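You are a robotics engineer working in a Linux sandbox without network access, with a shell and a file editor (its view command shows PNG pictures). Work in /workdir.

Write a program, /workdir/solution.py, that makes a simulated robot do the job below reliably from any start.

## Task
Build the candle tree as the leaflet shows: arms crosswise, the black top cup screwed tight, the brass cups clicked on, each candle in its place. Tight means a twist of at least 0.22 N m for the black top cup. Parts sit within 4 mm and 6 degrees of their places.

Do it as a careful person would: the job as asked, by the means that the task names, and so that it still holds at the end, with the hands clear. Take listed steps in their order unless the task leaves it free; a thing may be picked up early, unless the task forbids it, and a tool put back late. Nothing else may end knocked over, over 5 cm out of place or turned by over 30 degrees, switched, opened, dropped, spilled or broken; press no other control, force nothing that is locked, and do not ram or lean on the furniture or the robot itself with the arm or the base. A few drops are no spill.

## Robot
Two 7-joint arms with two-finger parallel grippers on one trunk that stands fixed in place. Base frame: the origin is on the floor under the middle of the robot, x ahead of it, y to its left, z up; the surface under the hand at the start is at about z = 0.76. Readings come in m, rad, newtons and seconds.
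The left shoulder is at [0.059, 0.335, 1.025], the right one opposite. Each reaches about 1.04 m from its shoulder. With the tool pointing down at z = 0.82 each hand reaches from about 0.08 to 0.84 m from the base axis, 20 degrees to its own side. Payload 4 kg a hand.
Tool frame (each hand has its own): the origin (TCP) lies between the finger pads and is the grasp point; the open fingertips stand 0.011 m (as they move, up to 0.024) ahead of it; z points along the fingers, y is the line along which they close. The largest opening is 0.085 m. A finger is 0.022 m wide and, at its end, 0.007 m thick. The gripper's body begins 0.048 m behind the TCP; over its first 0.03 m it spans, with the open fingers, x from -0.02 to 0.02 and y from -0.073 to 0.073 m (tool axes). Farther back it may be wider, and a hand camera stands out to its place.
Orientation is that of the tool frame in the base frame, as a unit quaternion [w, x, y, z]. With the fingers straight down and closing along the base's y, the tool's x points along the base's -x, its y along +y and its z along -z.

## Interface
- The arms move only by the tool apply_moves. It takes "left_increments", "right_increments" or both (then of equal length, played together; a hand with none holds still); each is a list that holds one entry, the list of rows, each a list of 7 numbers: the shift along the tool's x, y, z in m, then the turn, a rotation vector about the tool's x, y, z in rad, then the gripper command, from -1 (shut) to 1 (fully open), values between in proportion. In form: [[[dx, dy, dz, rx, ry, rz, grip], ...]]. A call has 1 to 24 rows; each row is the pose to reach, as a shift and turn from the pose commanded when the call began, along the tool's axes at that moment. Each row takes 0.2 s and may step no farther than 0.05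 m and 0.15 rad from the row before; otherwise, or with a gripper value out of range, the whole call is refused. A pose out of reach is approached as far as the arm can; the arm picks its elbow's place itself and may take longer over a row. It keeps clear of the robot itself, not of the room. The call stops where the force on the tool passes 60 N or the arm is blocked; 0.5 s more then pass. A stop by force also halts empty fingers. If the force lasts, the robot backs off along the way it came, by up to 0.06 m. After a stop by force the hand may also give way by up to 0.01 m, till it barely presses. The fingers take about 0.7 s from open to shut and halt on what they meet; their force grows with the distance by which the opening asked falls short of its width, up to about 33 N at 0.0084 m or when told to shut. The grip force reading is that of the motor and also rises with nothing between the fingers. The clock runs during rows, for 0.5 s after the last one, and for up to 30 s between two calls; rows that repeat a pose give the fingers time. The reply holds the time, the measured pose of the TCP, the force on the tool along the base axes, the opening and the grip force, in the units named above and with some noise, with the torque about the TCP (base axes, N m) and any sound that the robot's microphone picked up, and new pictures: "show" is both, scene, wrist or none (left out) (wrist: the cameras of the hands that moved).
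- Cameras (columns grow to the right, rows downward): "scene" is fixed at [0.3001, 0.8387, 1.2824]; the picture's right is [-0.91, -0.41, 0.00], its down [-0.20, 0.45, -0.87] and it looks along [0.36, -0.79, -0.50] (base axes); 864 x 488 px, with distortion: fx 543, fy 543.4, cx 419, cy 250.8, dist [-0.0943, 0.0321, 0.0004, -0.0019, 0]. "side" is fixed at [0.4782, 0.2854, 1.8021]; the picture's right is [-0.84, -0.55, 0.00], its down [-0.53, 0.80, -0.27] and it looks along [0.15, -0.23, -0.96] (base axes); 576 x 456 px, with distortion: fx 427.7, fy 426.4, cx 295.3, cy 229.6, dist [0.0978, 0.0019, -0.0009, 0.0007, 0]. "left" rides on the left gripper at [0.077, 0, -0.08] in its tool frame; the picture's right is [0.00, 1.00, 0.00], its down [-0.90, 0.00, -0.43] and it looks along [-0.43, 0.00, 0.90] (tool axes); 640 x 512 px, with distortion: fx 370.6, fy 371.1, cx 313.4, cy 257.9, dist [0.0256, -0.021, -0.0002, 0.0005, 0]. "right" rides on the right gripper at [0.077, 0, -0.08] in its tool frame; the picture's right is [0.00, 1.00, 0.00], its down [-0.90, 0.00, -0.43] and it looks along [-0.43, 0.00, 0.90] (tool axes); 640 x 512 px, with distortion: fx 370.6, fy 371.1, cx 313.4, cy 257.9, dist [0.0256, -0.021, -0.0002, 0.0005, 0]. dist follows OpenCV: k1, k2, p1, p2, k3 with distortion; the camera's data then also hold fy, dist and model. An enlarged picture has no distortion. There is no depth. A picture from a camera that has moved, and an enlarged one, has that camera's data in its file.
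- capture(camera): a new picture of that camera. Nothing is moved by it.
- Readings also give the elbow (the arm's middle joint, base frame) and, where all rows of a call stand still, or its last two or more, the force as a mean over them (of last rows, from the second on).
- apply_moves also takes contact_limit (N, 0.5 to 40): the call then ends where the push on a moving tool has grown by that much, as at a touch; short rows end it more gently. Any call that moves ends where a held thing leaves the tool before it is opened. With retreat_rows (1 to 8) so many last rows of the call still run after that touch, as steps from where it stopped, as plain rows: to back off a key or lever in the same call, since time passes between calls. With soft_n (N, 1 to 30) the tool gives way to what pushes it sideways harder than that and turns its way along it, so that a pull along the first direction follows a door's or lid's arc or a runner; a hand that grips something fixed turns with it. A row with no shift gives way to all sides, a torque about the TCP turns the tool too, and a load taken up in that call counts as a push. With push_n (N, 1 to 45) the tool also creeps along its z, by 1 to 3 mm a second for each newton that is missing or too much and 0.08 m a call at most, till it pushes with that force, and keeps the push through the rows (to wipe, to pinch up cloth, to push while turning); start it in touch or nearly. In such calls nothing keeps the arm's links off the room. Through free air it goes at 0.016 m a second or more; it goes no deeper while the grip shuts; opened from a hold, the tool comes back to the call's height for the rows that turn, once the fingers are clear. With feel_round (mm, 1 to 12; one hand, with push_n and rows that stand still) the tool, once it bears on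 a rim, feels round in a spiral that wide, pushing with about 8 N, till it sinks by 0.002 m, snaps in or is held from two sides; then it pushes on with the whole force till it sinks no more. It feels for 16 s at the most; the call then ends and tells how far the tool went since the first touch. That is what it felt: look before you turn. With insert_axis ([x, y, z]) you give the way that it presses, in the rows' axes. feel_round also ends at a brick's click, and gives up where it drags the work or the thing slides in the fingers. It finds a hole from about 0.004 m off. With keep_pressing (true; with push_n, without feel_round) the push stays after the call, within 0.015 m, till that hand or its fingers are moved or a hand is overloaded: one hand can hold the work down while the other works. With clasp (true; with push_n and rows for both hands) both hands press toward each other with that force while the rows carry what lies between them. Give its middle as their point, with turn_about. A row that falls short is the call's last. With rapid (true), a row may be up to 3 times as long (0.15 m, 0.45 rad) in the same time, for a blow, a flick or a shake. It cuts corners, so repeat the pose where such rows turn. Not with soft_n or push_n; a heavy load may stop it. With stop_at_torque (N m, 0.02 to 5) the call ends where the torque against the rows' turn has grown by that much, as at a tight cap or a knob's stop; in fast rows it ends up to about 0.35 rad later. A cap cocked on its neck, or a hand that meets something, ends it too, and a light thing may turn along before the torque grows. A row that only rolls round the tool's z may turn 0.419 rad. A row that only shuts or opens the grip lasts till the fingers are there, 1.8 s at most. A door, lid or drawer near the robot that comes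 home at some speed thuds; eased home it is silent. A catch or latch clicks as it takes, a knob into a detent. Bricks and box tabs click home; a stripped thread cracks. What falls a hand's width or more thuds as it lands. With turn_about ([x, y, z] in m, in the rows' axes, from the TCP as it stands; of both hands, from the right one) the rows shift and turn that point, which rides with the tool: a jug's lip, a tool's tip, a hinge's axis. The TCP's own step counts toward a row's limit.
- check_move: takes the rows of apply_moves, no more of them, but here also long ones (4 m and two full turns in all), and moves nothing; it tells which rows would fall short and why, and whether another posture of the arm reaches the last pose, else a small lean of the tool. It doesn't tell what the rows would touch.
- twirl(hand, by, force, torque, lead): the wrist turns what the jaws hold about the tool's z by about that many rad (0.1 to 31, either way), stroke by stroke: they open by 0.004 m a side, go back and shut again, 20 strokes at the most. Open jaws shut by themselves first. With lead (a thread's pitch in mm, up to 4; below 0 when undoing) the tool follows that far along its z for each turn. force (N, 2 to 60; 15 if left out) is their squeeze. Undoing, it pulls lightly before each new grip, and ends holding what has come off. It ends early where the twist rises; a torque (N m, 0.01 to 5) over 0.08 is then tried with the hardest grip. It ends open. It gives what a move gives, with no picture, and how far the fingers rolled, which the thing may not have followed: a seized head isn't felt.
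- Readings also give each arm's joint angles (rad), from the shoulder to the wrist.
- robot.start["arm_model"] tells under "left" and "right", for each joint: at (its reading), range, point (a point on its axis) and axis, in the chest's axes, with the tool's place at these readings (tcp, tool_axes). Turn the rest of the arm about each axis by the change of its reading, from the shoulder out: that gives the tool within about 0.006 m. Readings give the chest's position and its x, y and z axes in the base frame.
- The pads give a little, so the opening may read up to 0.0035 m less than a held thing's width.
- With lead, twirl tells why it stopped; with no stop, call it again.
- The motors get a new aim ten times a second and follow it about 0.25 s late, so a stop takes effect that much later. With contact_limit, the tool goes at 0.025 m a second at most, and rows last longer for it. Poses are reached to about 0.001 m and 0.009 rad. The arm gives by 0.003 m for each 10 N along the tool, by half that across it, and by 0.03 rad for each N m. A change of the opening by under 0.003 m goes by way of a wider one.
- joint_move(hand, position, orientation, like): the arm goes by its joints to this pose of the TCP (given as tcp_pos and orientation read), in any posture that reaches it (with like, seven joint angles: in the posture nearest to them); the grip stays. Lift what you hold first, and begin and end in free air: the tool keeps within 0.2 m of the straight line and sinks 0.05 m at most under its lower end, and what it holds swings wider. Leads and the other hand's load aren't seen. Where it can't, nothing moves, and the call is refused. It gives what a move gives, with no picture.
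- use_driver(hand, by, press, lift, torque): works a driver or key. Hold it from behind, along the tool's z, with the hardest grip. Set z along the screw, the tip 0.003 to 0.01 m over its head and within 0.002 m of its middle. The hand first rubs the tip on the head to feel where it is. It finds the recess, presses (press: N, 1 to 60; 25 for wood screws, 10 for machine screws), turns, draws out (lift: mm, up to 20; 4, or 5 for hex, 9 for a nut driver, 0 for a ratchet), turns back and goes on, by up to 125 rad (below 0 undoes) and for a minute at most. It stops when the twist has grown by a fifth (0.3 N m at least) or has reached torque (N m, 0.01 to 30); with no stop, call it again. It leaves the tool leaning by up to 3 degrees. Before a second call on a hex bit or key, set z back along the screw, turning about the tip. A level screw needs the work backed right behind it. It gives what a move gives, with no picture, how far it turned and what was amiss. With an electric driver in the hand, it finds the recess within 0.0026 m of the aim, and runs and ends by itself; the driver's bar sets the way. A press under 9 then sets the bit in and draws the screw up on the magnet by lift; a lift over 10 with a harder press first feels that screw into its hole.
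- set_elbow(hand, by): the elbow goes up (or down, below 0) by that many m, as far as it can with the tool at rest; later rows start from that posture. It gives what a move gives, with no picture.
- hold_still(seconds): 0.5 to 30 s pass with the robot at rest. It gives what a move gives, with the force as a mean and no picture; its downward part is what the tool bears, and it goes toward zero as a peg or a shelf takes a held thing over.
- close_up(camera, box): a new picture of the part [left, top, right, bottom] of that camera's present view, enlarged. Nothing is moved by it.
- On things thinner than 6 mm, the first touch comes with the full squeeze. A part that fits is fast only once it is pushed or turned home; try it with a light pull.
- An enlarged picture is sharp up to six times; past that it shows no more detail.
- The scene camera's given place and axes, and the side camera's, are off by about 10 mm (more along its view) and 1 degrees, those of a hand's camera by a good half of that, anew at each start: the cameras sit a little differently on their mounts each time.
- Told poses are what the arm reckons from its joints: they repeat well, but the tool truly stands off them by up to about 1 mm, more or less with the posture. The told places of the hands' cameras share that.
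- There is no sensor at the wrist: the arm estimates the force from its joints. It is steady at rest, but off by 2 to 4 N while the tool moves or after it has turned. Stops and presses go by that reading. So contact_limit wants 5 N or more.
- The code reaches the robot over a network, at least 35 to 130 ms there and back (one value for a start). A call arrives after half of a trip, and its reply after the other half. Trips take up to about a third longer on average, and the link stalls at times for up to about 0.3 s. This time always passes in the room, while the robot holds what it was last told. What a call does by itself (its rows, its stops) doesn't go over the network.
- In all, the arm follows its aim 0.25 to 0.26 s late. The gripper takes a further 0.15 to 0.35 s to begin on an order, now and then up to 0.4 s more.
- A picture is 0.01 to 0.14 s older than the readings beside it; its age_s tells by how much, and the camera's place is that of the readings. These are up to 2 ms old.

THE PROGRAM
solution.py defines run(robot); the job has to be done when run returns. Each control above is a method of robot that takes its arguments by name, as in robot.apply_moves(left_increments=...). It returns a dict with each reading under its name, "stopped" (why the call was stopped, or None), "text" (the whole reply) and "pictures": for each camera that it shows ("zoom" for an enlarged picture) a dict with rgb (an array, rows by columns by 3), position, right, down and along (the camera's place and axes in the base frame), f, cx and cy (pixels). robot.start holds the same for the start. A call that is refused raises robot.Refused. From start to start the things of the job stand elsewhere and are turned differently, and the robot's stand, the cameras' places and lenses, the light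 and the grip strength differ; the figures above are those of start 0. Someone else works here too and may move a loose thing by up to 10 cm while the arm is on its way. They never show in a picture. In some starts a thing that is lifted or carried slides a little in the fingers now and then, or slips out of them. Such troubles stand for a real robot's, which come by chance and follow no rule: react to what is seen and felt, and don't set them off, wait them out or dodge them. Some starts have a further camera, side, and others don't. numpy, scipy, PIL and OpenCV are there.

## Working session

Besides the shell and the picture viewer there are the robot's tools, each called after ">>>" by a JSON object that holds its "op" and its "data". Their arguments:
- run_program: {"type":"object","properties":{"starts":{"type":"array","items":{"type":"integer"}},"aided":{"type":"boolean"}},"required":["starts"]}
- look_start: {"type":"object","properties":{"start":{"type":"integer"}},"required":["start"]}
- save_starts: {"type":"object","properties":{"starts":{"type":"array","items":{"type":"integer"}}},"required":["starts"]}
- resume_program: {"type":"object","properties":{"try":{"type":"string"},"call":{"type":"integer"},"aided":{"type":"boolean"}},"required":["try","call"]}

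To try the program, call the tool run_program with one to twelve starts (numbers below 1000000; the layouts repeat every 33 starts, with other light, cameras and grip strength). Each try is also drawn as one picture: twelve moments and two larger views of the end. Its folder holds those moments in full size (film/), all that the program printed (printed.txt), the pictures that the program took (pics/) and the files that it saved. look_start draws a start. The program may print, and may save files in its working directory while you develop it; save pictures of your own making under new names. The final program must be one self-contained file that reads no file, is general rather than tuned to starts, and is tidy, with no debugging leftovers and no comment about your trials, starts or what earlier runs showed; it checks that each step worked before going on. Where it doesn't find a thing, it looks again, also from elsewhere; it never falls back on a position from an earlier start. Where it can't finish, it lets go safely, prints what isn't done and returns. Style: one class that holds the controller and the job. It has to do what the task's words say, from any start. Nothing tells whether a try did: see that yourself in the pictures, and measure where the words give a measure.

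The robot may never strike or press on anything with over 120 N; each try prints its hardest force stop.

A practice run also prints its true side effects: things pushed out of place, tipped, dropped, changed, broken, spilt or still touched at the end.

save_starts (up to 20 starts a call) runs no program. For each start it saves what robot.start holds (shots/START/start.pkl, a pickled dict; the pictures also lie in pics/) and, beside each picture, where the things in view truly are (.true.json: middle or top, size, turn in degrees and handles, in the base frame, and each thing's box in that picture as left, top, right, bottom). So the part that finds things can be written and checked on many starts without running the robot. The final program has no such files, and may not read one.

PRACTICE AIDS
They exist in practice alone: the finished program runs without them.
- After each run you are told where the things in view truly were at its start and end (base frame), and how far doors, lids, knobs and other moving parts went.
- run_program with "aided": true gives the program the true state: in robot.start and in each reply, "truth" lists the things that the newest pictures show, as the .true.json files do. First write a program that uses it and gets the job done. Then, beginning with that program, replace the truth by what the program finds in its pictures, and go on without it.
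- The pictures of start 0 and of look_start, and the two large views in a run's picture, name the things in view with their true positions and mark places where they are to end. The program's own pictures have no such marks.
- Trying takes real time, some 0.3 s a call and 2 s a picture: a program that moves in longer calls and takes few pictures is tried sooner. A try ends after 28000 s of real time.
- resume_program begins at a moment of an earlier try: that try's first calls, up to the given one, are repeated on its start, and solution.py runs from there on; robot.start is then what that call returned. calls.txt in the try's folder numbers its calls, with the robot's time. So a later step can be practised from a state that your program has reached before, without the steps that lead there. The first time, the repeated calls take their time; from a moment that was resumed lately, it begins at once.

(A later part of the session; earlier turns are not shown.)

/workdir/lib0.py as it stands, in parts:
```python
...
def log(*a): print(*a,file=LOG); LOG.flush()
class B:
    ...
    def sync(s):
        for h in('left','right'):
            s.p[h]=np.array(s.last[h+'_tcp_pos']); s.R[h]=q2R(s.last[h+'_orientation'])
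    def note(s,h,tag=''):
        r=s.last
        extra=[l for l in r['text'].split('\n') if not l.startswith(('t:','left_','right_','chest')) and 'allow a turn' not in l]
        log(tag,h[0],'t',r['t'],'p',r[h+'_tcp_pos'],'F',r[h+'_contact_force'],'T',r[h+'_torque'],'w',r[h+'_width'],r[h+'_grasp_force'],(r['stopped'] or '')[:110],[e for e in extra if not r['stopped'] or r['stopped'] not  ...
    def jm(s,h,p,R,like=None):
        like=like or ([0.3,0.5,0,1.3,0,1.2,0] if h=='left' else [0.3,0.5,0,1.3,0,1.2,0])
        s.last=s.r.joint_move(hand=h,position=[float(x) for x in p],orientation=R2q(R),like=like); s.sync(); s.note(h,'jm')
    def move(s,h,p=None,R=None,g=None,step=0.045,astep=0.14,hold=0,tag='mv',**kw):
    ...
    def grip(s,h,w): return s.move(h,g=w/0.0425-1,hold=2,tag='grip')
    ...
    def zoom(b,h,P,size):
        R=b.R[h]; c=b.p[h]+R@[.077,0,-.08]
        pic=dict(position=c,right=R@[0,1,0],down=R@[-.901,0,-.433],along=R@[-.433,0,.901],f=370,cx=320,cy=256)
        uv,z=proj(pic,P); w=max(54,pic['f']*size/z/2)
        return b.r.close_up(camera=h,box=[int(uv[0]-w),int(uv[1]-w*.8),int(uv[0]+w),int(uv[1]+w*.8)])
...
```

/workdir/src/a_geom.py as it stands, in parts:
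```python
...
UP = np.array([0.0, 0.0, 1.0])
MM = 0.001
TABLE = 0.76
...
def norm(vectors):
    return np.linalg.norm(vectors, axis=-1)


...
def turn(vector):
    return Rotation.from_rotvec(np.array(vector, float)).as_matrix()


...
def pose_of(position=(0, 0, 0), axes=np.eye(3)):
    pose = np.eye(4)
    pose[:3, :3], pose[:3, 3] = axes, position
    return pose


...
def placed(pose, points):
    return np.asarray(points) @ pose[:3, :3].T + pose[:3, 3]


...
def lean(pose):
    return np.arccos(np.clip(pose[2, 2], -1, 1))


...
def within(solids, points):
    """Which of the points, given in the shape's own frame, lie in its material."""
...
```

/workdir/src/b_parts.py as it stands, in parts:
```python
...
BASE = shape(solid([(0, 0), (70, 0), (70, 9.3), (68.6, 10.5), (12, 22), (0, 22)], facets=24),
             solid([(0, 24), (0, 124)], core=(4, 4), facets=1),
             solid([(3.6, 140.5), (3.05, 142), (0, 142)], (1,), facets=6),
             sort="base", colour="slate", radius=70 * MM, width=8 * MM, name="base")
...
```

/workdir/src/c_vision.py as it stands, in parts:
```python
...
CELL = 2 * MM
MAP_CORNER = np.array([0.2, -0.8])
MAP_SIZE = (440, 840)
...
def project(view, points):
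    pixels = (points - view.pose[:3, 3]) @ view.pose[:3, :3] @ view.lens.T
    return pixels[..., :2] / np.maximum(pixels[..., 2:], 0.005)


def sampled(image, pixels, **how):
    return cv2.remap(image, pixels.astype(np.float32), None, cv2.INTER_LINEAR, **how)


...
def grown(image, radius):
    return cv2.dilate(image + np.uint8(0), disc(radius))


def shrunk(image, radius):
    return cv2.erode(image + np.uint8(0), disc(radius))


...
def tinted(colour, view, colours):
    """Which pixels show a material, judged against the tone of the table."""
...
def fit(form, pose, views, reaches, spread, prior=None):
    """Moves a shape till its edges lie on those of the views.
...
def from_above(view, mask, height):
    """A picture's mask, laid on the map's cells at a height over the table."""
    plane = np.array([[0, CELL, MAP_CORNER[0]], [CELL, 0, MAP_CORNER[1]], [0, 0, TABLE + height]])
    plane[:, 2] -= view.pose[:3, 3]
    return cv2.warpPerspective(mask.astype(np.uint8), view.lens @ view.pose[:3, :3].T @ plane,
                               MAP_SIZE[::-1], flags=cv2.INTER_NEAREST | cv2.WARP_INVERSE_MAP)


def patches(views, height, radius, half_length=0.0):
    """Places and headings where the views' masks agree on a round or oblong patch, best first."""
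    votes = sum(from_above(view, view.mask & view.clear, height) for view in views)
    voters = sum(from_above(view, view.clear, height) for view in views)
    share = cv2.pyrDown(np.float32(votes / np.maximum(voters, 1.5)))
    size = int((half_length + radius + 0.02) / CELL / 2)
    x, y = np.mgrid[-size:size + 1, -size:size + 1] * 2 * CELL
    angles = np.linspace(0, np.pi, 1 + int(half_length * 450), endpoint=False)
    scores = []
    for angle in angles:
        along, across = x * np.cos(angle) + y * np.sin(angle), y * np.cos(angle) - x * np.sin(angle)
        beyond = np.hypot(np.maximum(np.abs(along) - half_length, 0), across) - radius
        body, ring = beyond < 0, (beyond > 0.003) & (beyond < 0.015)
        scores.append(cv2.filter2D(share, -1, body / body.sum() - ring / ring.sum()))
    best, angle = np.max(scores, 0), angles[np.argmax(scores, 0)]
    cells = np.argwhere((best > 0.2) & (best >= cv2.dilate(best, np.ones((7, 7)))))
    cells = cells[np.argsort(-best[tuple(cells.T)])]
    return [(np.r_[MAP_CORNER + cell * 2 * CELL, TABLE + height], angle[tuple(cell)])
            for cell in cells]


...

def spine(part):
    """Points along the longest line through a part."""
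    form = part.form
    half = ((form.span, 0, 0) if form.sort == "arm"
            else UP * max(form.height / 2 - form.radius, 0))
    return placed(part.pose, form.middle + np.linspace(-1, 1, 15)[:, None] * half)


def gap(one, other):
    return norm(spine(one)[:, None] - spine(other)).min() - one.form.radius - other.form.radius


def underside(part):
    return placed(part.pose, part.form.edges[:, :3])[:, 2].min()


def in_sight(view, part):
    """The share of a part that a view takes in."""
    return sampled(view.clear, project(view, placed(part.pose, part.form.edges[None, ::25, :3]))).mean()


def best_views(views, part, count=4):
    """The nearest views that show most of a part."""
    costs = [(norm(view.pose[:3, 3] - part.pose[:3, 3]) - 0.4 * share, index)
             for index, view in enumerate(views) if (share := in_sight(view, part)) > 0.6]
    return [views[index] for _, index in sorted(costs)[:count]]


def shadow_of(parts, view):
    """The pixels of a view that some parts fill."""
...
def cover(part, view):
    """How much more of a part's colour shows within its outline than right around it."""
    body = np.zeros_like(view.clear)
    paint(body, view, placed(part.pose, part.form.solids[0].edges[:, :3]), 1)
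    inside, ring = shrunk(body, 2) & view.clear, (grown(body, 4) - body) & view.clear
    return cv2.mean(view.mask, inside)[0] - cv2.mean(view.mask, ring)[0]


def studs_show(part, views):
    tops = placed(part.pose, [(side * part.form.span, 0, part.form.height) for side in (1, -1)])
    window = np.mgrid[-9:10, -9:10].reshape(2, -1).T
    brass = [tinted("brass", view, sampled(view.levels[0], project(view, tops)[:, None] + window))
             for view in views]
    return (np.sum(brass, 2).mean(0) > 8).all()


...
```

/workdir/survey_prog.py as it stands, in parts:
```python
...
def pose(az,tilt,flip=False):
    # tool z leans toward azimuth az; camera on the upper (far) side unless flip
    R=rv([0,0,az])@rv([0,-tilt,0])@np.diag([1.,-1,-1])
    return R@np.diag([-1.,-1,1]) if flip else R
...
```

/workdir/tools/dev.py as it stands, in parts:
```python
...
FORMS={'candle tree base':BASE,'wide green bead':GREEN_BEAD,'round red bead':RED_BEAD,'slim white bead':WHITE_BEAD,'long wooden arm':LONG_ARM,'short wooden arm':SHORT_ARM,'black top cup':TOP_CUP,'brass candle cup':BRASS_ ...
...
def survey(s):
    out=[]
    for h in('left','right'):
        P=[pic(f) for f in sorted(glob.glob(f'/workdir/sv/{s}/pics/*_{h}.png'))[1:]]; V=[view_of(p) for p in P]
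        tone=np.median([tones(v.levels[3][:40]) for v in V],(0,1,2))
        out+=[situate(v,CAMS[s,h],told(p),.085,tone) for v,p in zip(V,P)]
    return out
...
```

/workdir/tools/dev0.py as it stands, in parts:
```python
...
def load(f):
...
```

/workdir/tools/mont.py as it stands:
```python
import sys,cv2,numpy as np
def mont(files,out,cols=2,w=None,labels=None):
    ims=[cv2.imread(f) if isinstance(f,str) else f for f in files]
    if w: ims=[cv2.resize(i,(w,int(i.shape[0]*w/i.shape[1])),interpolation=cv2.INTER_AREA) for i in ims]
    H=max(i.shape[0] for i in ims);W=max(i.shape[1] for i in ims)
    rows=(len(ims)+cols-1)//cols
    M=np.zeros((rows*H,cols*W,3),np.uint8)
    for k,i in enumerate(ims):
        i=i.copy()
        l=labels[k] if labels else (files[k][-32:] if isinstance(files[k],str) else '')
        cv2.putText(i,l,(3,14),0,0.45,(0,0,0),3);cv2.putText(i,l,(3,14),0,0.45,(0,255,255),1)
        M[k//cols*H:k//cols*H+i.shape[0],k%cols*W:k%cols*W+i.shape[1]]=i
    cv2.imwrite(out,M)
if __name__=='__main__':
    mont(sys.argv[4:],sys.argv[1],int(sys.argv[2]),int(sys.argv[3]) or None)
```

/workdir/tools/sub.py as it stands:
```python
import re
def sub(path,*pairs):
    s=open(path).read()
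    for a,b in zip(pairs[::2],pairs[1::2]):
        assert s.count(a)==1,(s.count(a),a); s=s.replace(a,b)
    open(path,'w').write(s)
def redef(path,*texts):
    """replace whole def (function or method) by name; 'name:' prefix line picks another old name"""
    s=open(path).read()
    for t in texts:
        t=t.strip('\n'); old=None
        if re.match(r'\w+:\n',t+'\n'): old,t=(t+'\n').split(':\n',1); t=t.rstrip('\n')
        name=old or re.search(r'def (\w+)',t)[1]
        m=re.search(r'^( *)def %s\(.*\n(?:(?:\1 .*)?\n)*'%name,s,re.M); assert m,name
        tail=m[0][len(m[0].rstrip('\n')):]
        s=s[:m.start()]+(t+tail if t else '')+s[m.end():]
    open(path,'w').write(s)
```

View /workdir/v/a.png

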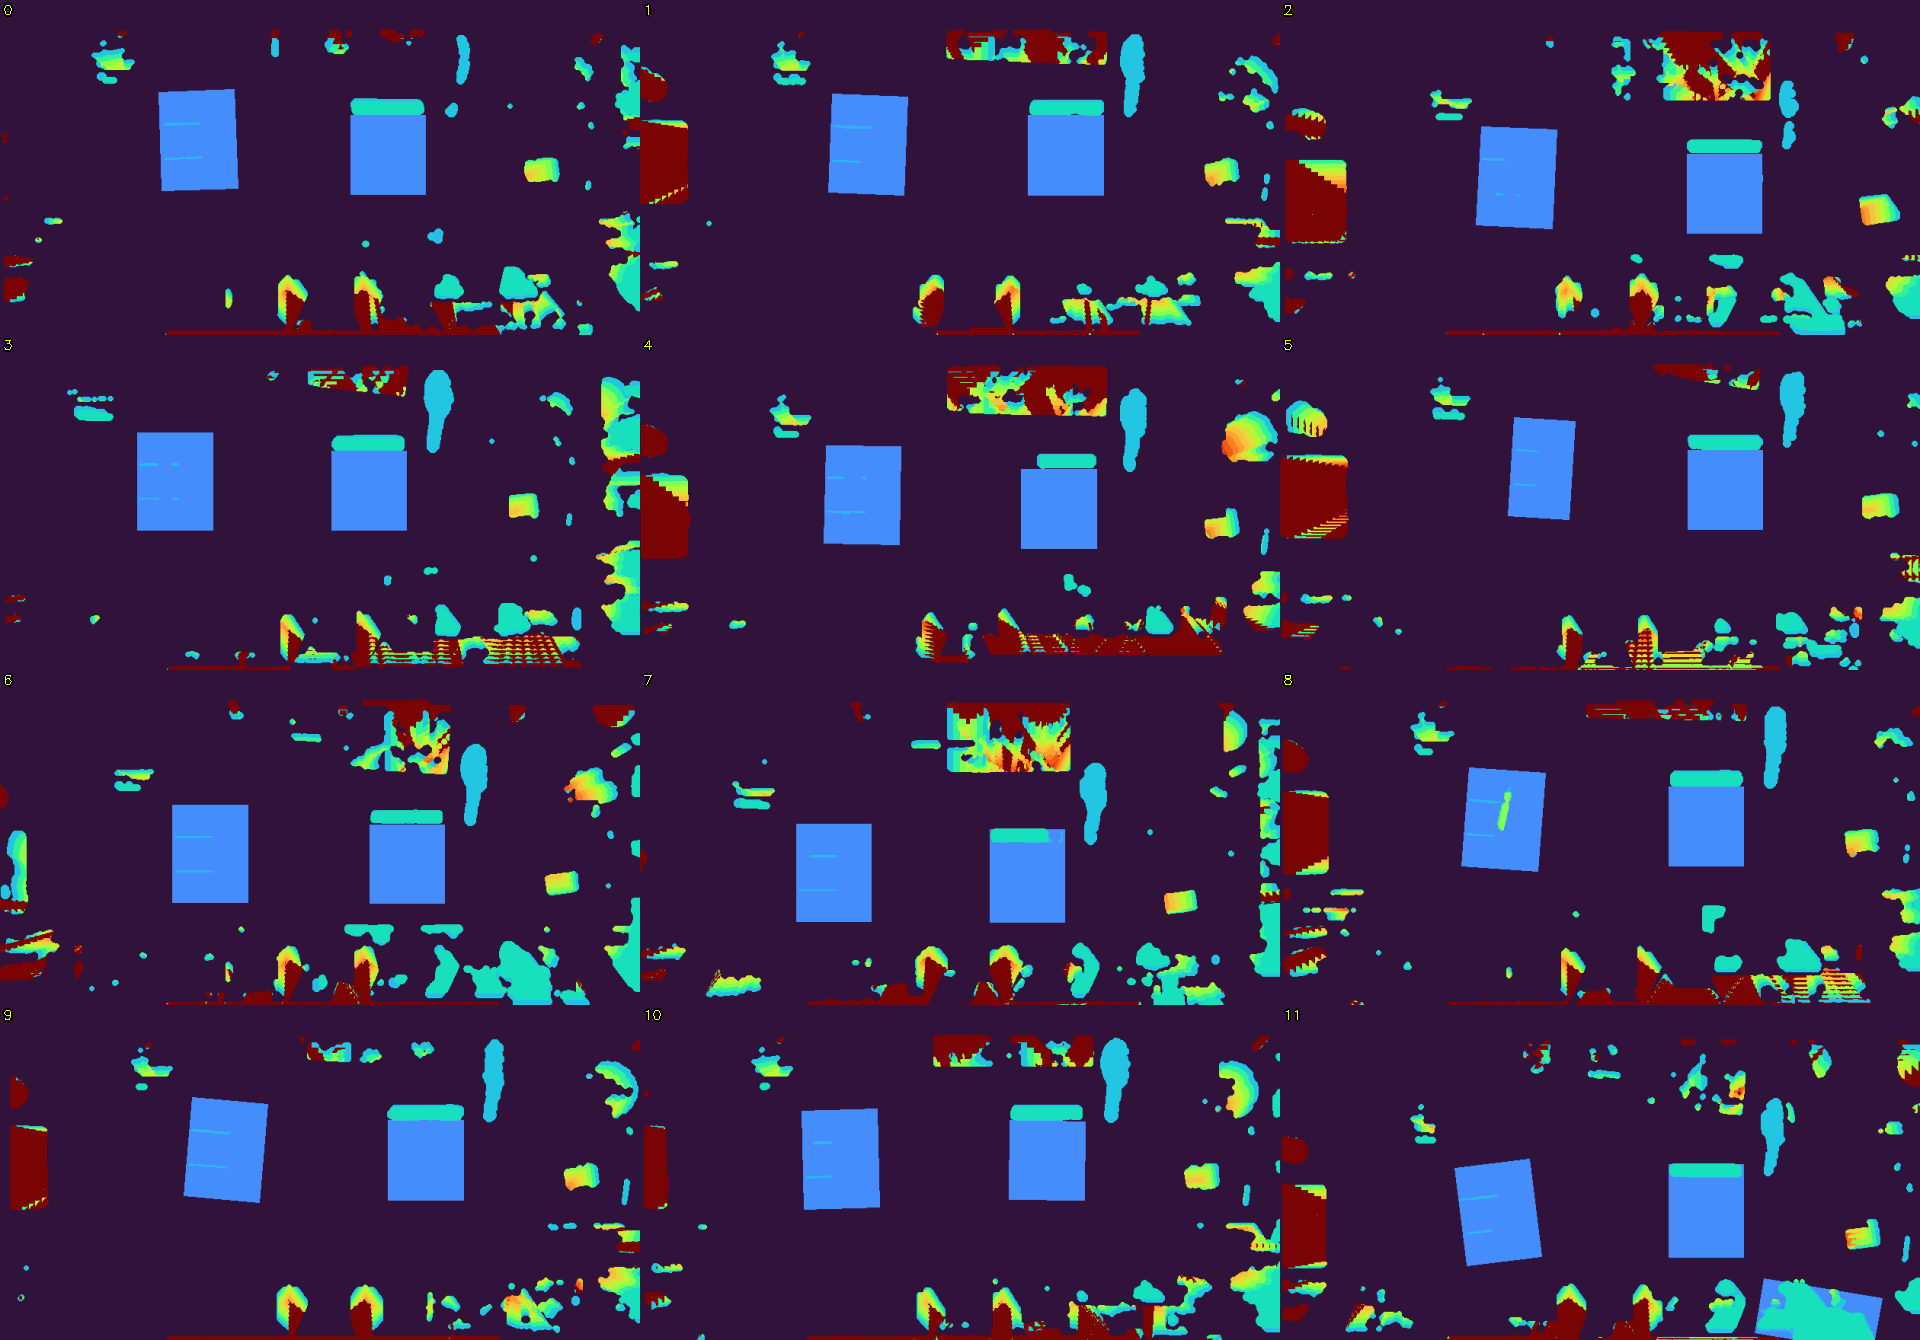

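View /workdir/v/b.png

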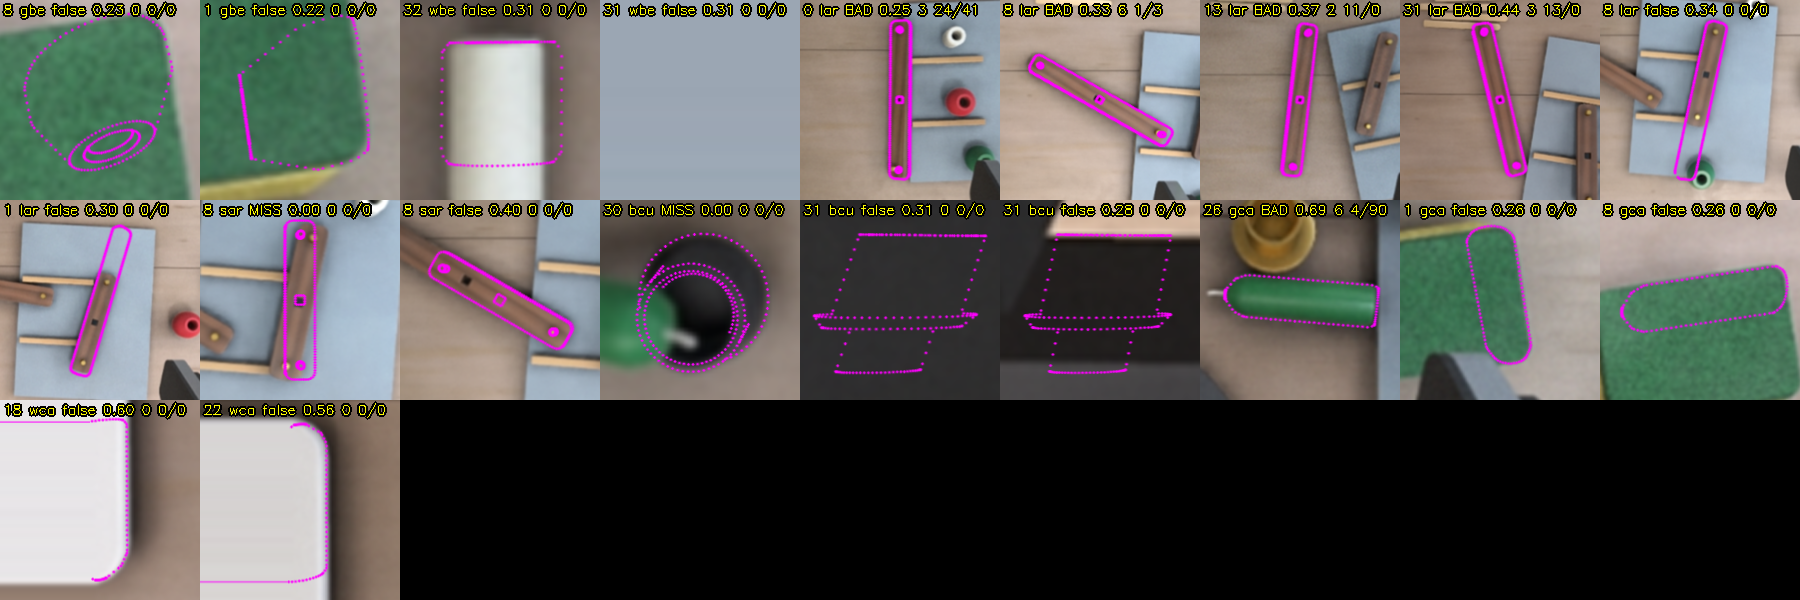

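```bash
cd /workdir && python - <<'E'
import sys; sys.path.insert(0,'tools')
from sub import *
redef('src/c_vision.py','''
guesses:
def attitudes(form, middle, angle, lying=False):
    """Poses in which a part may be at a place, the usual one first."""
    if form.sort == "arm":
        turns = [(0, (roll, 0, 0)) for roll in (0, 0.35, -0.35, 0.7, -0.7, 1.57, -1.57, 2.6, -2.6)]
    elif form.sort == "candle" and lying:
        turns = [(0, (0, tip, 0)) for tip in (1.57, -1.57, 1.1, -1.1, 2, -2)]
    elif form.sort in ("base", "candle"):
        turns = [(0, (0, 0, 0))]
    else:
        tips = (1.57,) if form.reversible else (0.4 if form.sort == "bead" else 0.85, 1.85)
        turns = [(0, (0, 0, 0)), (0, (0, np.pi, 0))]
        turns += [(yaw, (0, tip, 0)) for tip in tips for yaw in np.arange(9) * 0.7]
    return [pose_of(middle, turn(UP * (angle + yaw)) @ turn(tip)) @ pose_of(-form.middle)
            for yaw, tip in turns]


def guesses(form, views, count):
    """Groups of poses in which a part may be, one group for each patch of its colour."""
    def at(seen, middle, half_length=0.0):
        return [attitudes(form, np.r_[place, TABLE + middle], angle, half_length > 0)
                for place, angle in patches(views, seen, form.radius, half_length)[:count]]

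    if form is BASE:
        return at(0.01, form.height / 2)
    if form.sort == "arm":
        return at(0.018, 0.018, form.span)
    if form.sort == "candle":
        return at(0.072, 0.045) + at(0.016, 0.016, 0.027)
    return at(form.height / 2 + 0.004, form.height / 2 + 0.004)
''','''
find:
def best_fit(form, poses, views):
    """The attitude that fits best; the others are tried only if the first leaves doubt."""
    spread = (8, 8, 0.5, 0.003, 0.003, 0.001) if form is BASE else (8, 8, 4, 0.3, 0.3, 0.3)
    usual, *others = poses
    tries = [fit(form, usual, views, (8, 8, 5, 4, 3, 2, 1.5), spread)]
    tries[0].evidence += 10 * (lean(usual) < 1 and form.sort != "arm")
    if form.sort == "arm" and studs_show(tries[0], views):
        others = [pose for pose in others if lean(pose) < 1]
    if tries[0].quality < 0.8 or lean(usual) > 1:
        rough = [fit(form, pose, views, (8, 5, 3), spread) for pose in others]
        tries += [fit(form, each.pose, views, (4, 3, 2, 1.5), spread)
                  for each in sorted(rough, key=lambda each: -each.evidence)[:3]]
    return max(tries, key=lambda each: (underside(each) > TABLE - 8 * MM, each.evidence))


def find(form, views, count, known):
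    """The parts of one form that lie about apart from the known ones, likeliest first."""
    for view in views:
        mask = np.uint8(tinted(form.colour, view, view.levels[0]) > shadow_of(known, view))
        widest = 1.7 * form.radius * view.lens[0, 0] / (view.pose[2, 3] - TABLE)
        narrow = cv2.distanceTransform(mask, cv2.DIST_L2, 5) < widest
        view.mask = mask * (cv2.distanceTransform(np.uint8(narrow), cv2.DIST_L2, 5) > 1.4 * widest)
    found = []
    for poses in guesses(form, views, count + 5):
        near = best_views(views, Record(form=form, pose=poses[0]))
        if len(near) > 1:
            part = best_fit(form, poses, near)
            part.rank = part.quality * np.median([cover(part, view) for view in near])
            part.rank *= max(in_sight(view, part) for view in near) ** 2
            part.rank += 0.25 * (form.sort == "arm" and studs_show(part, near))
            found.append(part)
    kept = []
    for part in sorted(found, key=lambda each: -each.rank):
        if all(gap(part, other) > -16 * MM for other in kept + known):
            kept.append(part)
    return kept
''')
sub('src/c_vision.py','''    return [(np.r_[MAP_CORNER + cell * 2 * CELL, TABLE + height], angle[tuple(cell)])
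            for cell in cells]
''','''    return [(MAP_CORNER + cell * 2 * CELL, angle[tuple(cell)]) for cell in cells]
''','''    return sampled(view.clear, project(view, placed(part.pose, part.form.edges[None, ::25, :3]))).mean()
''','''    points = placed(part.pose, part.form.edges[None, ::25, :3])
    return sampled(view.clear, project(view, points)).mean()
''')
E
cat > src/d_map.py <<'E'
from c_vision import *  #-


# ---------------------------------------------------------------------------------------------
# The map of heights
# ---------------------------------------------------------------------------------------------

MAT = 0.009
PLACES = np.moveaxis(np.indices(MAP_SIZE), 0, -1) * CELL + MAP_CORNER


def cells_of(points):
    index = np.clip((points[..., :2] - MAP_CORNER) / CELL + 0.5, 0, np.subtract(MAP_SIZE, 1))
    return tuple(np.moveaxis(index.astype(np.int32), -1, 0))


def with_parts(ground, parts):
    heights = np.zeros_like(ground)
    for part in parts:
        points = placed(part.pose, part.form.skin)
        np.maximum.at(heights, cells_of(points), points[:, 2] - TABLE)
    return np.maximum(ground, shrunk(grown(heights, 1), 1))


def ground_of(views, parts):
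    """Heights over the table of all that isn't a part, and the area that surely is table.

    Mats, rails and the rack are told by their colours. The strip behind the mats, where the
    leaflet stands, counts as a steep slope.
    """
    masks = []
    for view in views:
        table, mat, beech = (tinted(colour, view, view.levels[0])
                             for colour in ("table", "mat", "beech"))
        hidden = grown(shadow_of(parts, view), 2)
        beech = shrunk(grown(grown(shrunk(beech > hidden, 1), 1), 12), 12)
        other = grown(shrunk(view.clear > (table | mat | grown(hidden | beech, 4)), 4), 4)
        masks.append(np.dstack([view.clear, mat, beech, other]) * (view.clear > hidden)[..., None])

    def shares(height):
        votes = sum(from_above(view, mask, height) for view, mask in zip(views, masks))
        return np.moveaxis(votes[..., 1:] / np.maximum(votes[..., :1], 1), -1, 0)

    ground, mats = np.zeros(MAP_SIZE, np.float32), []
    mat, beech, other = shares(MAT)
    ground[grown(shrunk(other > 0.7, 4), 5) > 0] = 0.035
    blue = grown(shrunk(mat + beech > 0.5, 5), 5)
    for contour in cv2.findContours(blue, cv2.RETR_EXTERNAL, cv2.CHAIN_APPROX_SIMPLE)[0]:
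        patch = cv2.fillPoly(np.zeros_like(blue), [contour], 1) > 0
        if mat[patch].sum() * CELL ** 2 > 0.02:
            mats.append(np.int32(np.round(cv2.boxPoints(cv2.minAreaRect(contour)))))
        ground[patch] = 0.02
    cv2.fillPoly(ground, mats, MAT)
    ground[(shares(0.017)[1] > 0.55) & (shrunk(ground, 3) > 0)] = 0.017
    ground[grown(shrunk(shares(0.029)[1] > 0.55, 4), 4) > 0] = 0.029
    taken = with_parts(0 * ground, parts) > 0
    area = cv2.convexHull(np.vstack([cv2.findNonZero(shrunk(taken, 6))[:, 0], *mats]))
    back = min(box[:, 1].max() for box in [area[:, 0], *mats])
    behind = (np.indices(MAP_SIZE)[0] > back + 0.08 / CELL) > grown(taken, 14)
    slope = np.minimum(1.8 * CELL * cv2.distanceTransform(np.uint8(behind), cv2.DIST_L2, 5), 0.28)
    return np.maximum(ground, slope), cv2.fillPoly(np.zeros_like(blue), [area], 1) > 0
E
python - <<'E'
import sys; sys.path.insert(0,'/workdir/tools')
from sub import *
redef('/workdir/src/a_geom.py','''
def shape(*solids, reversible=False, **facts):
    edges = np.vstack([body.edges for body in solids])
    low, high = edges[:, :3].min(0), edges[:, :3].max(0)
    grid = np.stack(np.meshgrid(*map(np.arange, low, high, [2 * MM] * 3)), -1).reshape(-1, 3)
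    middle = UP * high[2] / 2
    return Record(solids=solids, edges=edges, skin=np.r_[edges[:, :3], grid[within(solids, grid)]],
                  height=high[2], middle=middle, reach=norm(edges[:, :3] - middle).max(),
                  reversible=reversible, **facts)
''')
E
cat > tools/mkworld.py <<'E'
from dev import *
from multiprocessing import Pool
R=pickle.load(open('found.pkl','rb')); BY={f.name:f for f in FORMS.values()}
def mosaic(V):
    L=[from_above(v,np.clip(v.levels[0]*np.exp(4.9-v.tone[2]),0,255),0) for v in V]
    W=[from_above(v,v.clear,0)/(.01+norm(PLACES-v.pose[:2,3])) for v in V]
    return np.take_along_axis(np.array(L),np.argmax(W,0)[None,...,None],0)[0][::-1,::-1,::-1]
def one(s):
    V=survey(s); P=[Record(form=BY[r[1]],pose=r[7]) for r in R if r[0]==s and r[2] in('ok','BAD')]
    g,a=ground_of(V,P); os.makedirs('world',exist_ok=True)
    pickle.dump((g,a,[(p.form.name,p.pose) for p in P]),open(f'world/{s}.pkl','wb'))
    im=np.uint8(show(with_parts(g,P))*.5+mosaic(V)*.5); im[(grown(a,1)>a)[::-1,::-1]]=255
    return im[20:400,80:760]
def show(g): return cv2.applyColorMap(np.uint8(np.sqrt(np.clip(g/.28,0,1))*255),cv2.COLORMAP_TURBO)[::-1,::-1].copy()
if __name__=='__main__':
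    S=[int(a) for a in sys.argv[1:]] or range(33)
    G=Pool(2).map(one,S); mont(G,'v/a.png',3 if len(S)<13 else 5,640 if len(S)<13 else 384,[str(s) for s in S])
E
python tools/tfind.py && cp v/a.png v/b.png && python tools/mkworld.py
```

```text
time 15.98361596916661
base           33 q [0.563 0.665 0.725] err [1.4 2.8] tilt [0.2 0.8] false 61 [0.187 0.16  0.152 0.145]
green bead     33 q [0.494 0.511 0.553] err [1.8 3. ] tilt [0.9 2.2] false 91 [0.186 0.183 0.182 0.18 ]
red bead       33 q [0.696 0.725 0.768] err [1.6 2.6] tilt [1.1 1.8] false 42 [0.143 0.128 0.125 0.118]
white bead     33 q [0.39  0.587 0.706] err [1.7 2.8] tilt [0.4 4.4] false 148 [0.31  0.303 0.295 0.274]
long arm       31 q [0.626 0.64  0.711] err [1.4 3.6] tilt [1.2 4.8] false 32 [0.341 0.307 0.297 0.294]
short arm      33 q [0.612 0.662 0.731] err [1.5 2.6] tilt [1.3 7.4] false 0 []
black top cup  33 q [0.317 0.437 0.599] err [1.2 2.9] tilt [0.5 2.6] false 130 [0.232 0.204 0.198 0.187]
brass cup      132 q [0.481 0.513 0.563] err [1.7 3.8] tilt [2.6 7.9] false 36 [0.172 0.167 0.157 0.152]
green candle   66 q [0.403 0.462 0.645] err [1.4 3.9] tilt [0.3 5.4] false 76 [0.221 0.135 0.104 0.091]
white candle   66 q [0.277 0.501 0.714] err [1.3 2.9] tilt [0.2 1.7] false 270 [0.274 0.252 0.245 0.238]
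red candle     33 q [0.426 0.608 0.678] err [1.4 3. ] tilt [0.2 0.9] false 49 [0.316 0.111 0.106 0.09 ]
2 wrong
```

View /workdir/v/a.png

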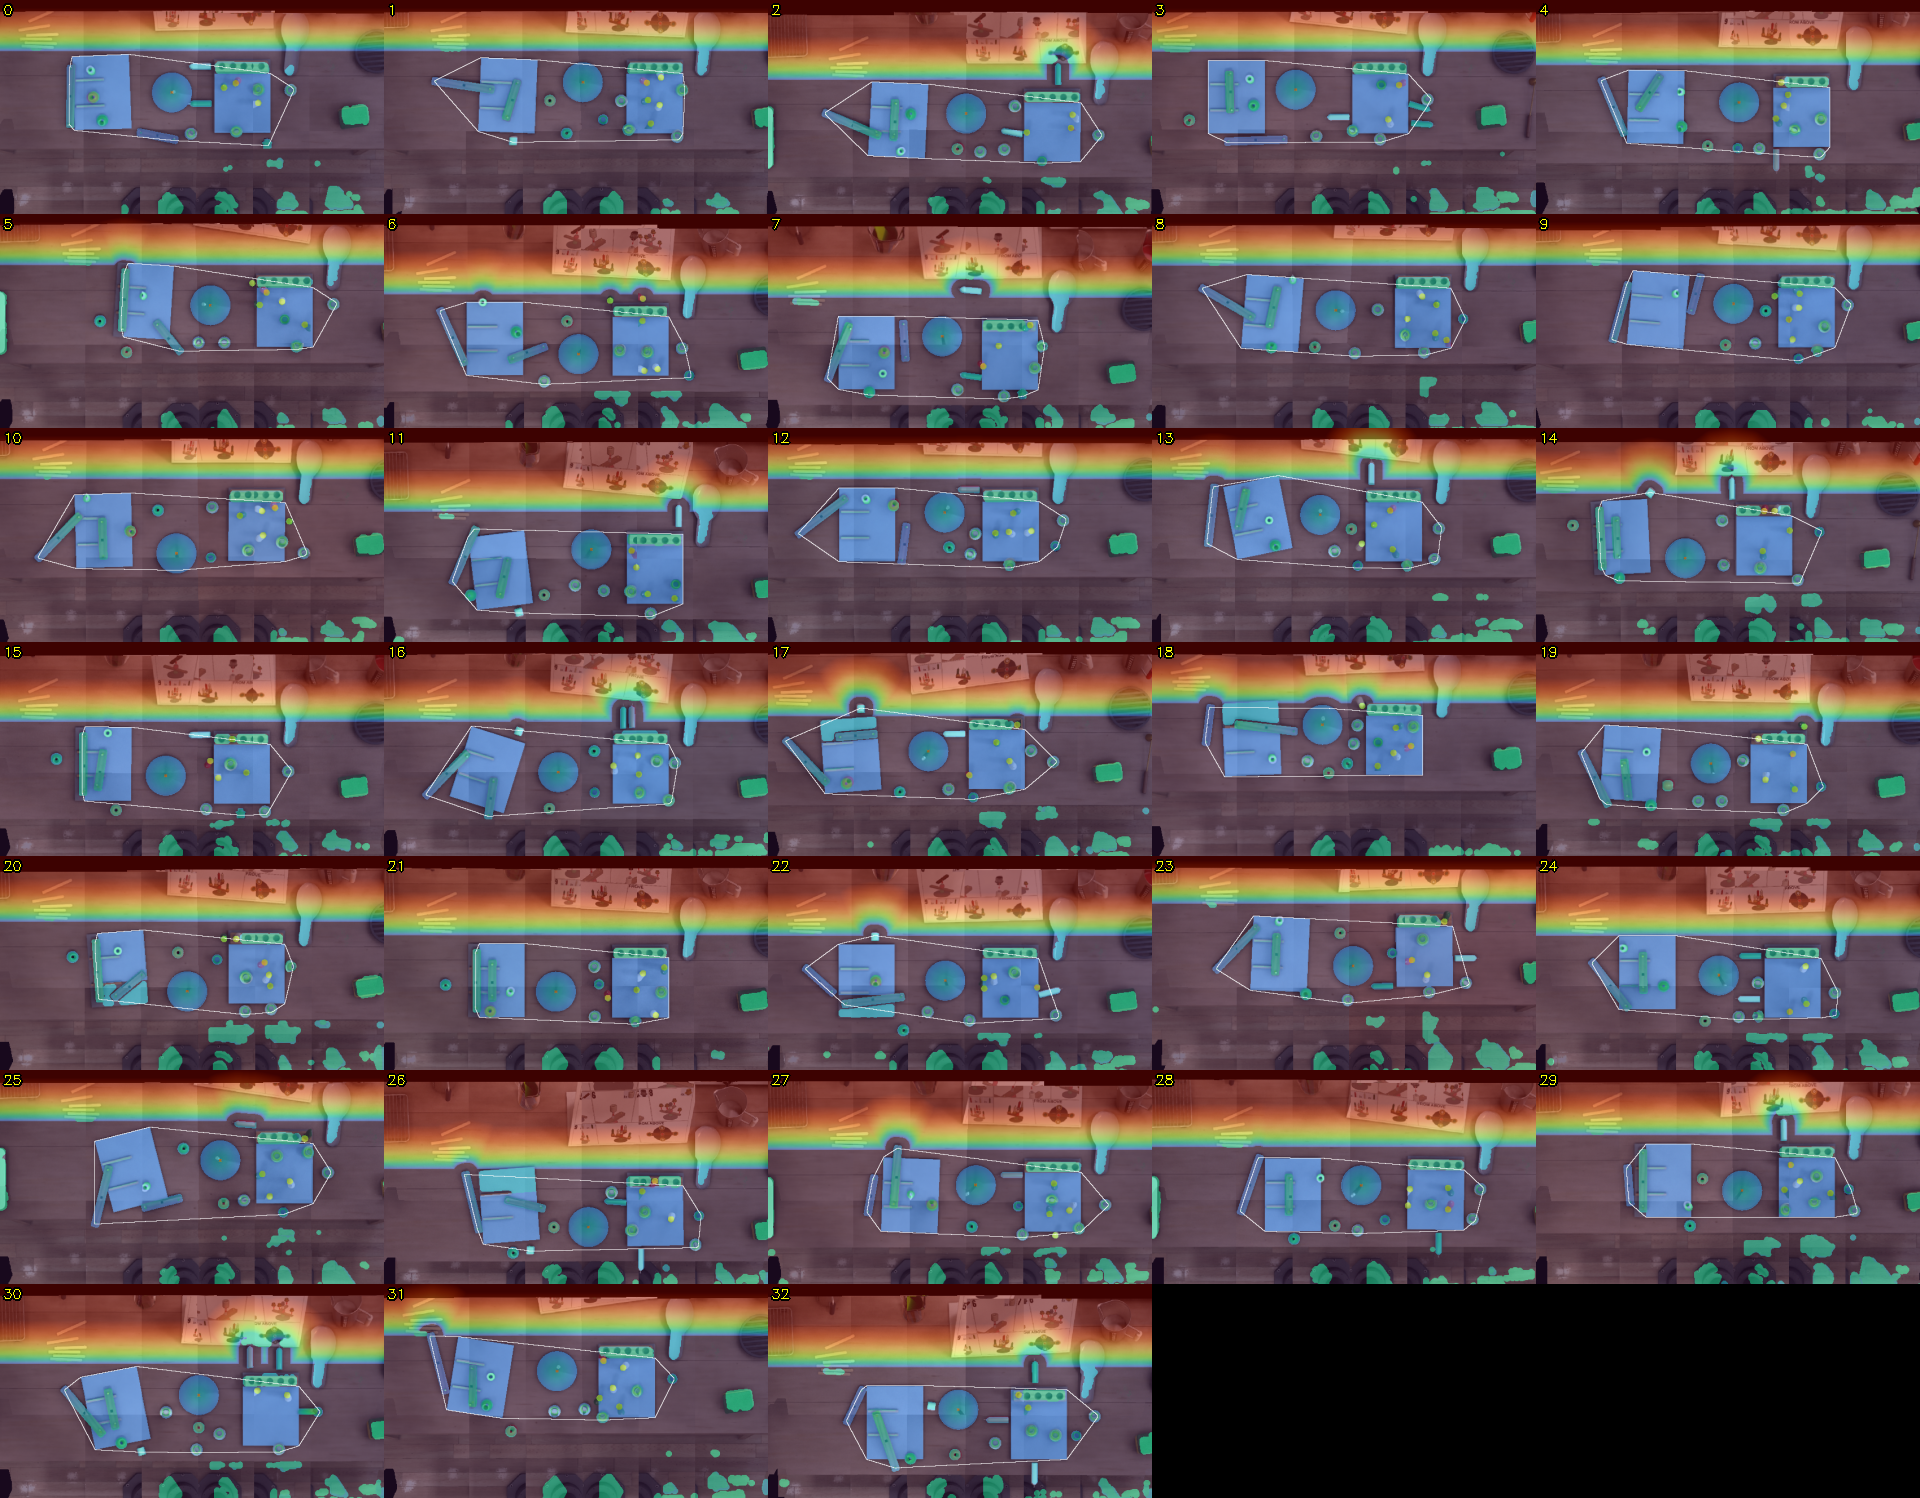

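```bash
cd /workdir && python - <<'E'
import sys; sys.path.insert(0,'tools')
from sub import *
sub('src/d_map.py','''    blue = grown(shrunk(mat + beech > 0.5, 5), 5)
''','''    taken = np.uint8(with_parts(0 * ground, parts) > 0)
    blue = grown(shrunk(mat + beech > 0.5, 5), 5)
    blue |= shrunk(grown(blue, 16), 16) & grown(taken, 5)
''','''    taken = with_parts(0 * ground, parts) > 0
    area''','''    area''','''    behind = (np.indices(MAP_SIZE)[0] > back + 0.08 / CELL) > grown(taken, 14)
''','''    behind = np.indices(MAP_SIZE)[0] > back + 0.08 / CELL
    for part in parts:
        behind &= norm(PLACES - middle_of(part)[:2]) > part.form.radius + 0.028
''')
sub('src/c_vision.py','''def spine(part):''','''def middle_of(part):
    return placed(part.pose, part.form.middle)


def spine(part):''')
E
cat > tools/f5.py <<'E'
from dev import *
from multiprocessing import Pool
R=pickle.load(open('found.pkl','rb')); BY={f.name:f for f in FORMS.values()}
def one(s):
    V=survey(s); out=[]
    for r in R:
        if r[0]==s and r[7] is not None and (r[2]!='false' and r[3]<.5 or r[2]=='false' and r[3]>.17):
            p=Record(form=BY[r[1]],pose=r[7]); n=best_views(V,p)
            if n: out.append((r[1],r[2],s,round(float(r[3]),2),round(float(fit(p.form,p.pose,n,(1.5,),(1,1,1,.01,.01,.01)).quality),2),middle_of(p).round(2).tolist()))
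    return out
O=sum(Pool(2).map(one,range(33)),[])
for n in BY:
    print(n)
    for o in sorted([o for o in O if o[0]==n and o[1]!='false'],key=lambda o:o[3]*o[4])[:2]+sorted([o for o in O if o[0]==n and o[1]=='false'],key=lambda o:-o[3]*o[4])[:3]: print('   ',*o[1:])
E
python tools/f5.py; python tools/mkworld.py
```

```text
base
    false 7 0.19 0.36 [0.7, -0.61, 0.83]
green bead
    ok 21 0.49 0.56 [0.58, 0.5, 0.77]
    false 9 0.18 0.46 [0.76, -0.21, 0.78]
    false 24 0.19 0.41 [0.68, -0.06, 0.78]
    false 24 0.18 0.42 [0.68, -0.03, 0.78]
red bead
white bead
    ok 21 0.39 0.8 [0.55, 0.27, 0.78]
    false 32 0.31 0.5 [0.39, -0.23, 0.77]
    false 24 0.3 0.51 [0.53, -0.06, 0.77]
    false 0 0.25 0.44 [0.8, -0.02, 0.78]
long arm
    false 8 0.34 0.63 [0.67, 0.3, 0.78]
    false 17 0.29 0.57 [0.71, 0.42, 0.77]
    false 23 0.29 0.5 [0.69, 0.28, 0.78]
short arm
black top cup
    ok 30 0.32 0.57 [0.58, -0.41, 0.77]
    ok 27 0.42 0.58 [0.56, -0.17, 0.78]
    false 11 0.23 0.41 [0.2, 0.29, 0.77]
    false 28 0.2 0.42 [0.2, 0.28, 0.77]
    false 29 0.2 0.41 [0.2, 0.28, 0.77]
brass cup
    ok 15 0.5 0.42 [0.45, -0.01, 0.77]
    ok 2 0.49 0.43 [0.56, -0.45, 0.77]
    false 6 0.17 0.3 [0.64, -0.72, 0.77]
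green candle
    ok 15 0.44 0.48 [0.69, -0.1, 0.81]
    ok 25 0.4 0.55 [0.8, -0.36, 0.81]
    false 0 0.22 0.35 [0.67, -0.02, 0.81]
white candle
    ok 14 0.28 0.57 [0.74, -0.13, 0.81]
    ok 20 0.4 0.64 [0.74, -0.12, 0.81]
    false 31 0.24 0.74 [0.58, 0.85, 0.78]
    false 31 0.2 0.68 [0.65, 0.85, 0.78]
    false 2 0.25 0.53 [0.48, 0.7, 0.78]
red candle
    ok 14 0.43 0.59 [0.74, -0.09, 0.81]
    false 3 0.32 0.51 [0.97, -0.63, 0.78]
```

```bash
cd /workdir && python - <<'E'
import sys; sys.path.insert(0,'tools')
from sub import *
sub('src/c_vision.py','''            found.append(part)
    kept''','''            if known:
                away = norm((middle_of(part) - middle_of(known[0])) * (2, 1, 0))
                part.rank *= np.interp(away, (0.5, 0.75), (1, 0.55))
            found.append(part)
    kept''')
E
tail -32 runs/012_start21/calls.txt | cut -c1-150; ls v | head -50; cat tools/leaf.py | head -20
```

```text
66 120.8 s apply_moves
67 122.5 s apply_moves
68 124.3 s apply_moves
69 126.2 s apply_moves
70 126.3 s capture
71 128.2 s apply_moves
72 130.5 s apply_moves
73 132.4 s apply_moves
74 133.9 s apply_moves
75 138.1 s apply_moves
76 141.6 s apply_moves
77 143.7 s apply_moves
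78 143.9 s capture
79 144.8 s apply_moves
80 146.0 s apply_moves
81 147.3 s apply_moves
82 149.0 s apply_moves
83 150.6 s apply_moves
84 152.2 s apply_moves
85 152.4 s capture
86 153.3 s apply_moves
87 153.4 s close_up
88 155.8 s apply_moves
89 155.9 s capture
90 157.2 s apply_moves
91 157.4 s capture
92 198.6 s twirl
93 198.7 s capture
94 234.0 s twirl
95 234.1 s capture
96 268.7 s twirl
97 268.8 s capture
a.png
b.png
import sys,cv2,numpy as np,pickle,json
sys.path.insert(0,'tools');sys.path.insert(0,'.')
from mont import mont
ims=[]
ref=cv2.rotate(cv2.imread('runs/003_start0/pics/002_right.png'),cv2.ROTATE_180)
for s in range(33):
    d=pickle.load(open(f'shots/{s}/start.pkl','rb'))
    p=d['pictures']['scene']
    b=[t for t in json.load(open(f'shots/{s}/pics/000_side.true.json'))['things']+json.load(open(f'shots/{s}/pics/000_scene.true.json'))['things'] if 'base' in t['name']][0]['centre']
    # rectify on the approximate plane
    o=np.array([b[0]+0.19,b[1]-0.12,0.76]); u=np.array([0,-1,0]); v=np.array([np.cos(1.0),0,np.sin(1.0)])
    U,V=np.meshgrid(np.linspace(-.33,.33,400),np.linspace(.36,-.04,240))
    P=o+U[...,None]*u+V[...,None]*v-p['position']
    z=P@p['along'];x=P@p['right']/z;y=P@p['down']/z;r2=x*x+y*y;k=1+p['dist'][0]*r2+p['dist'][1]*r2*r2
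    ims.append(cv2.remap(p['rgb'][...,::-1].copy(),(p['cx']+p['f']*x*k).astype('f'),(p['cy']+p['f']*y*k).astype('f'),cv2.INTER_CUBIC))
mont(ims,'v/a.png',5,labels=[str(i) for i in range(33)])
```

```bash
cd /workdir && cp lib0.py solution.py && cat >> solution.py <<'E'
def run(robot):
    b=B(robot); h='right'; b.g[h]=0.05/.0425-1
    def st(tag):
        b.last=robot.hold_still(seconds=0.6)
        T=robot.capture(camera='side')['truth']
        log(tag,'F',b.last[h+'_contact_force'],'T',b.last[h+'_torque'],[(t['name'][:5],t['centre'],t['yaw']) for t in T if 'black' in t['name'] or 'base' in t['name']])
    b.move(h,b.p[h]+UP*.06)
    az=np.arctan2(.445,.496); tau=.5; tip=np.array([0,0,.0235-.011])
    def at(a,z=0):
        R=pose(az+a,tau); return np.array([.556,.11,.8955+.0145+.011*(np.sin(tau)+np.cos(tau))+z])-R@tip,R
    b.jm(h,*at(1.0,.06)); b.move(h,*at(1.0,.06),show='wrist'); b.zoom(h,[.556,.11,.915],.07)
    a=1.0; b.move(h,*at(a),hold=3); st('open')
    def arc(a0,a1,step,**kw):
        n=int(np.ceil(abs(a1-a0)/step)); p0,R0=b.p[h],b.R[h]
        rows=[[float(x) for x in (*(R0.T@(p-p0)),*Rot.from_matrix(R0.T@R).as_rotvec(),b.g[h])] for p,R in (at(a) for a in np.linspace(a0,a1,n+1)[1:])]
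        b.last=robot.apply_moves(right_increments=[rows],**kw); b.p[h],b.R[h]=at(a1); b.note(h,'arc %.2f'%a1)
        if b.last['stopped']: b.sync(); log(b.last['stopped'])
        return b.last['stopped']
    for k in range(5):
        b.grip(h,0); st('shut')
        stop=arc(1,-1,.1,stop_at_torque=0.4); st('turned')
        if stop: break
        b.grip(h,.04); arc(-1,1,.14)
    a=np.arctan2(b.R[h][1,2],b.R[h][0,2])-az
    for k in range(8):
        arc(a,a-.03,.01); a-=.03; st('more')
    b.grip(h,.04); st('open')
E
python - <<'E'
import cv2
im=cv2.rotate(cv2.imread('/workdir/runs/003_start0/pics/002_right.png'),cv2.ROTATE_180); cv2.imwrite('/workdir/v/a.png',cv2.resize(im,None,fx=1.5,fy=1.5))
E
```

```text
(no output)
```

>>> {"op": "resume_program", "data": {"try": "012_start21", "call": 96, "aided": true}}

```text
start 21: the program ran to its end; ended at 360 s after 64 calls; force stops 0; side effects: none; picture: runs/020_start21/film.png
truly, at the start (base frame, m): candle tree base middle [0.556, 0.11, 0.831], turned -117.0 degrees; wide green bead middle [0.58, 0.501, 0.775], turned -160.0 degrees; round red bead middle [0.485, 0.342, 0.787], turned -7.0 degrees; slim white bead middle [0.551, 0.274, 0.782], turned -73.0 degrees; long wooden arm middle [0.595, 0.39, 0.786], turned 0.0 degrees; short wooden arm middle [0.595, 0.335, 0.786], turned 0.0 degrees; green taper candle middle [0.643, -0.275, 0.807], turned 104.0 degrees; green taper candle middle [0.563, -0.177, 0.807], turned 159.0 degrees; white taper candle middle [0.622, -0.2, 0.807], turned -77.0 degrees; white taper candle middle [0.473, -0.245, 0.807], turned -171.0 degrees; red taper candle middle [0.534, -0.075, 0.798], turned -59.0 degrees; black top cup middle [0.584, -0.044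, 0.775], turned -177.0 degrees; brass candle cup middle [0.452, -0.172, 0.777], turned -36.0 degrees; brass candle cup middle [0.647, -0.028, 0.775], turned -2.0 degrees; brass candle cup middle [0.552, -0.265, 0.784], turned -92.0 degrees; brass candle cup middle [0.468, -0.029, 0.775], turned 116.0 degrees
truly, at the end (base frame, m): candle tree base middle [0.553, 0.109, 0.831], turned -124.0 degrees; wide green bead middle [0.553, 0.109, 0.797], turned -168.0 degrees; round red bead middle [0.554, 0.109, 0.84], turned -54.0 degrees; slim white bead middle [0.497, 0.273, 0.782], turned -112.0 degrees; long wooden arm middle [0.553, 0.109, 0.821], turned -34.0 degrees; short wooden arm middle [0.553, 0.109, 0.867], turned -124.0 degrees; green taper candle middle [0.643, -0.275, 0.807], turned 104.0 degrees; green taper candle middle [0.563, -0.177, 0.807], turned 159.0 degrees; white taper candle middle [0.622, -0.2, 0.807], turned -77.0 degrees; white taper candle middle [0.473, -0.245, 0.807], turned -171.0 degrees; red taper candle middle [0.534, -0.075, 0.798], turned -59.0 degrees; black top cup middle [0.553, 0.109, 0.909], turned -155.0 degrees; brass candle cup middle [0.452, -0.172, 0.777], turned -36.0 degrees; brass candle cup middle [0.647, -0.028, 0.775], turned -2.0 degrees; brass candle cup middle [0.552, -0.265, 0.784], turned -92.0 degrees; brass candle cup middle [0.468, -0.029, 0.775], turned 116.0 degrees
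```

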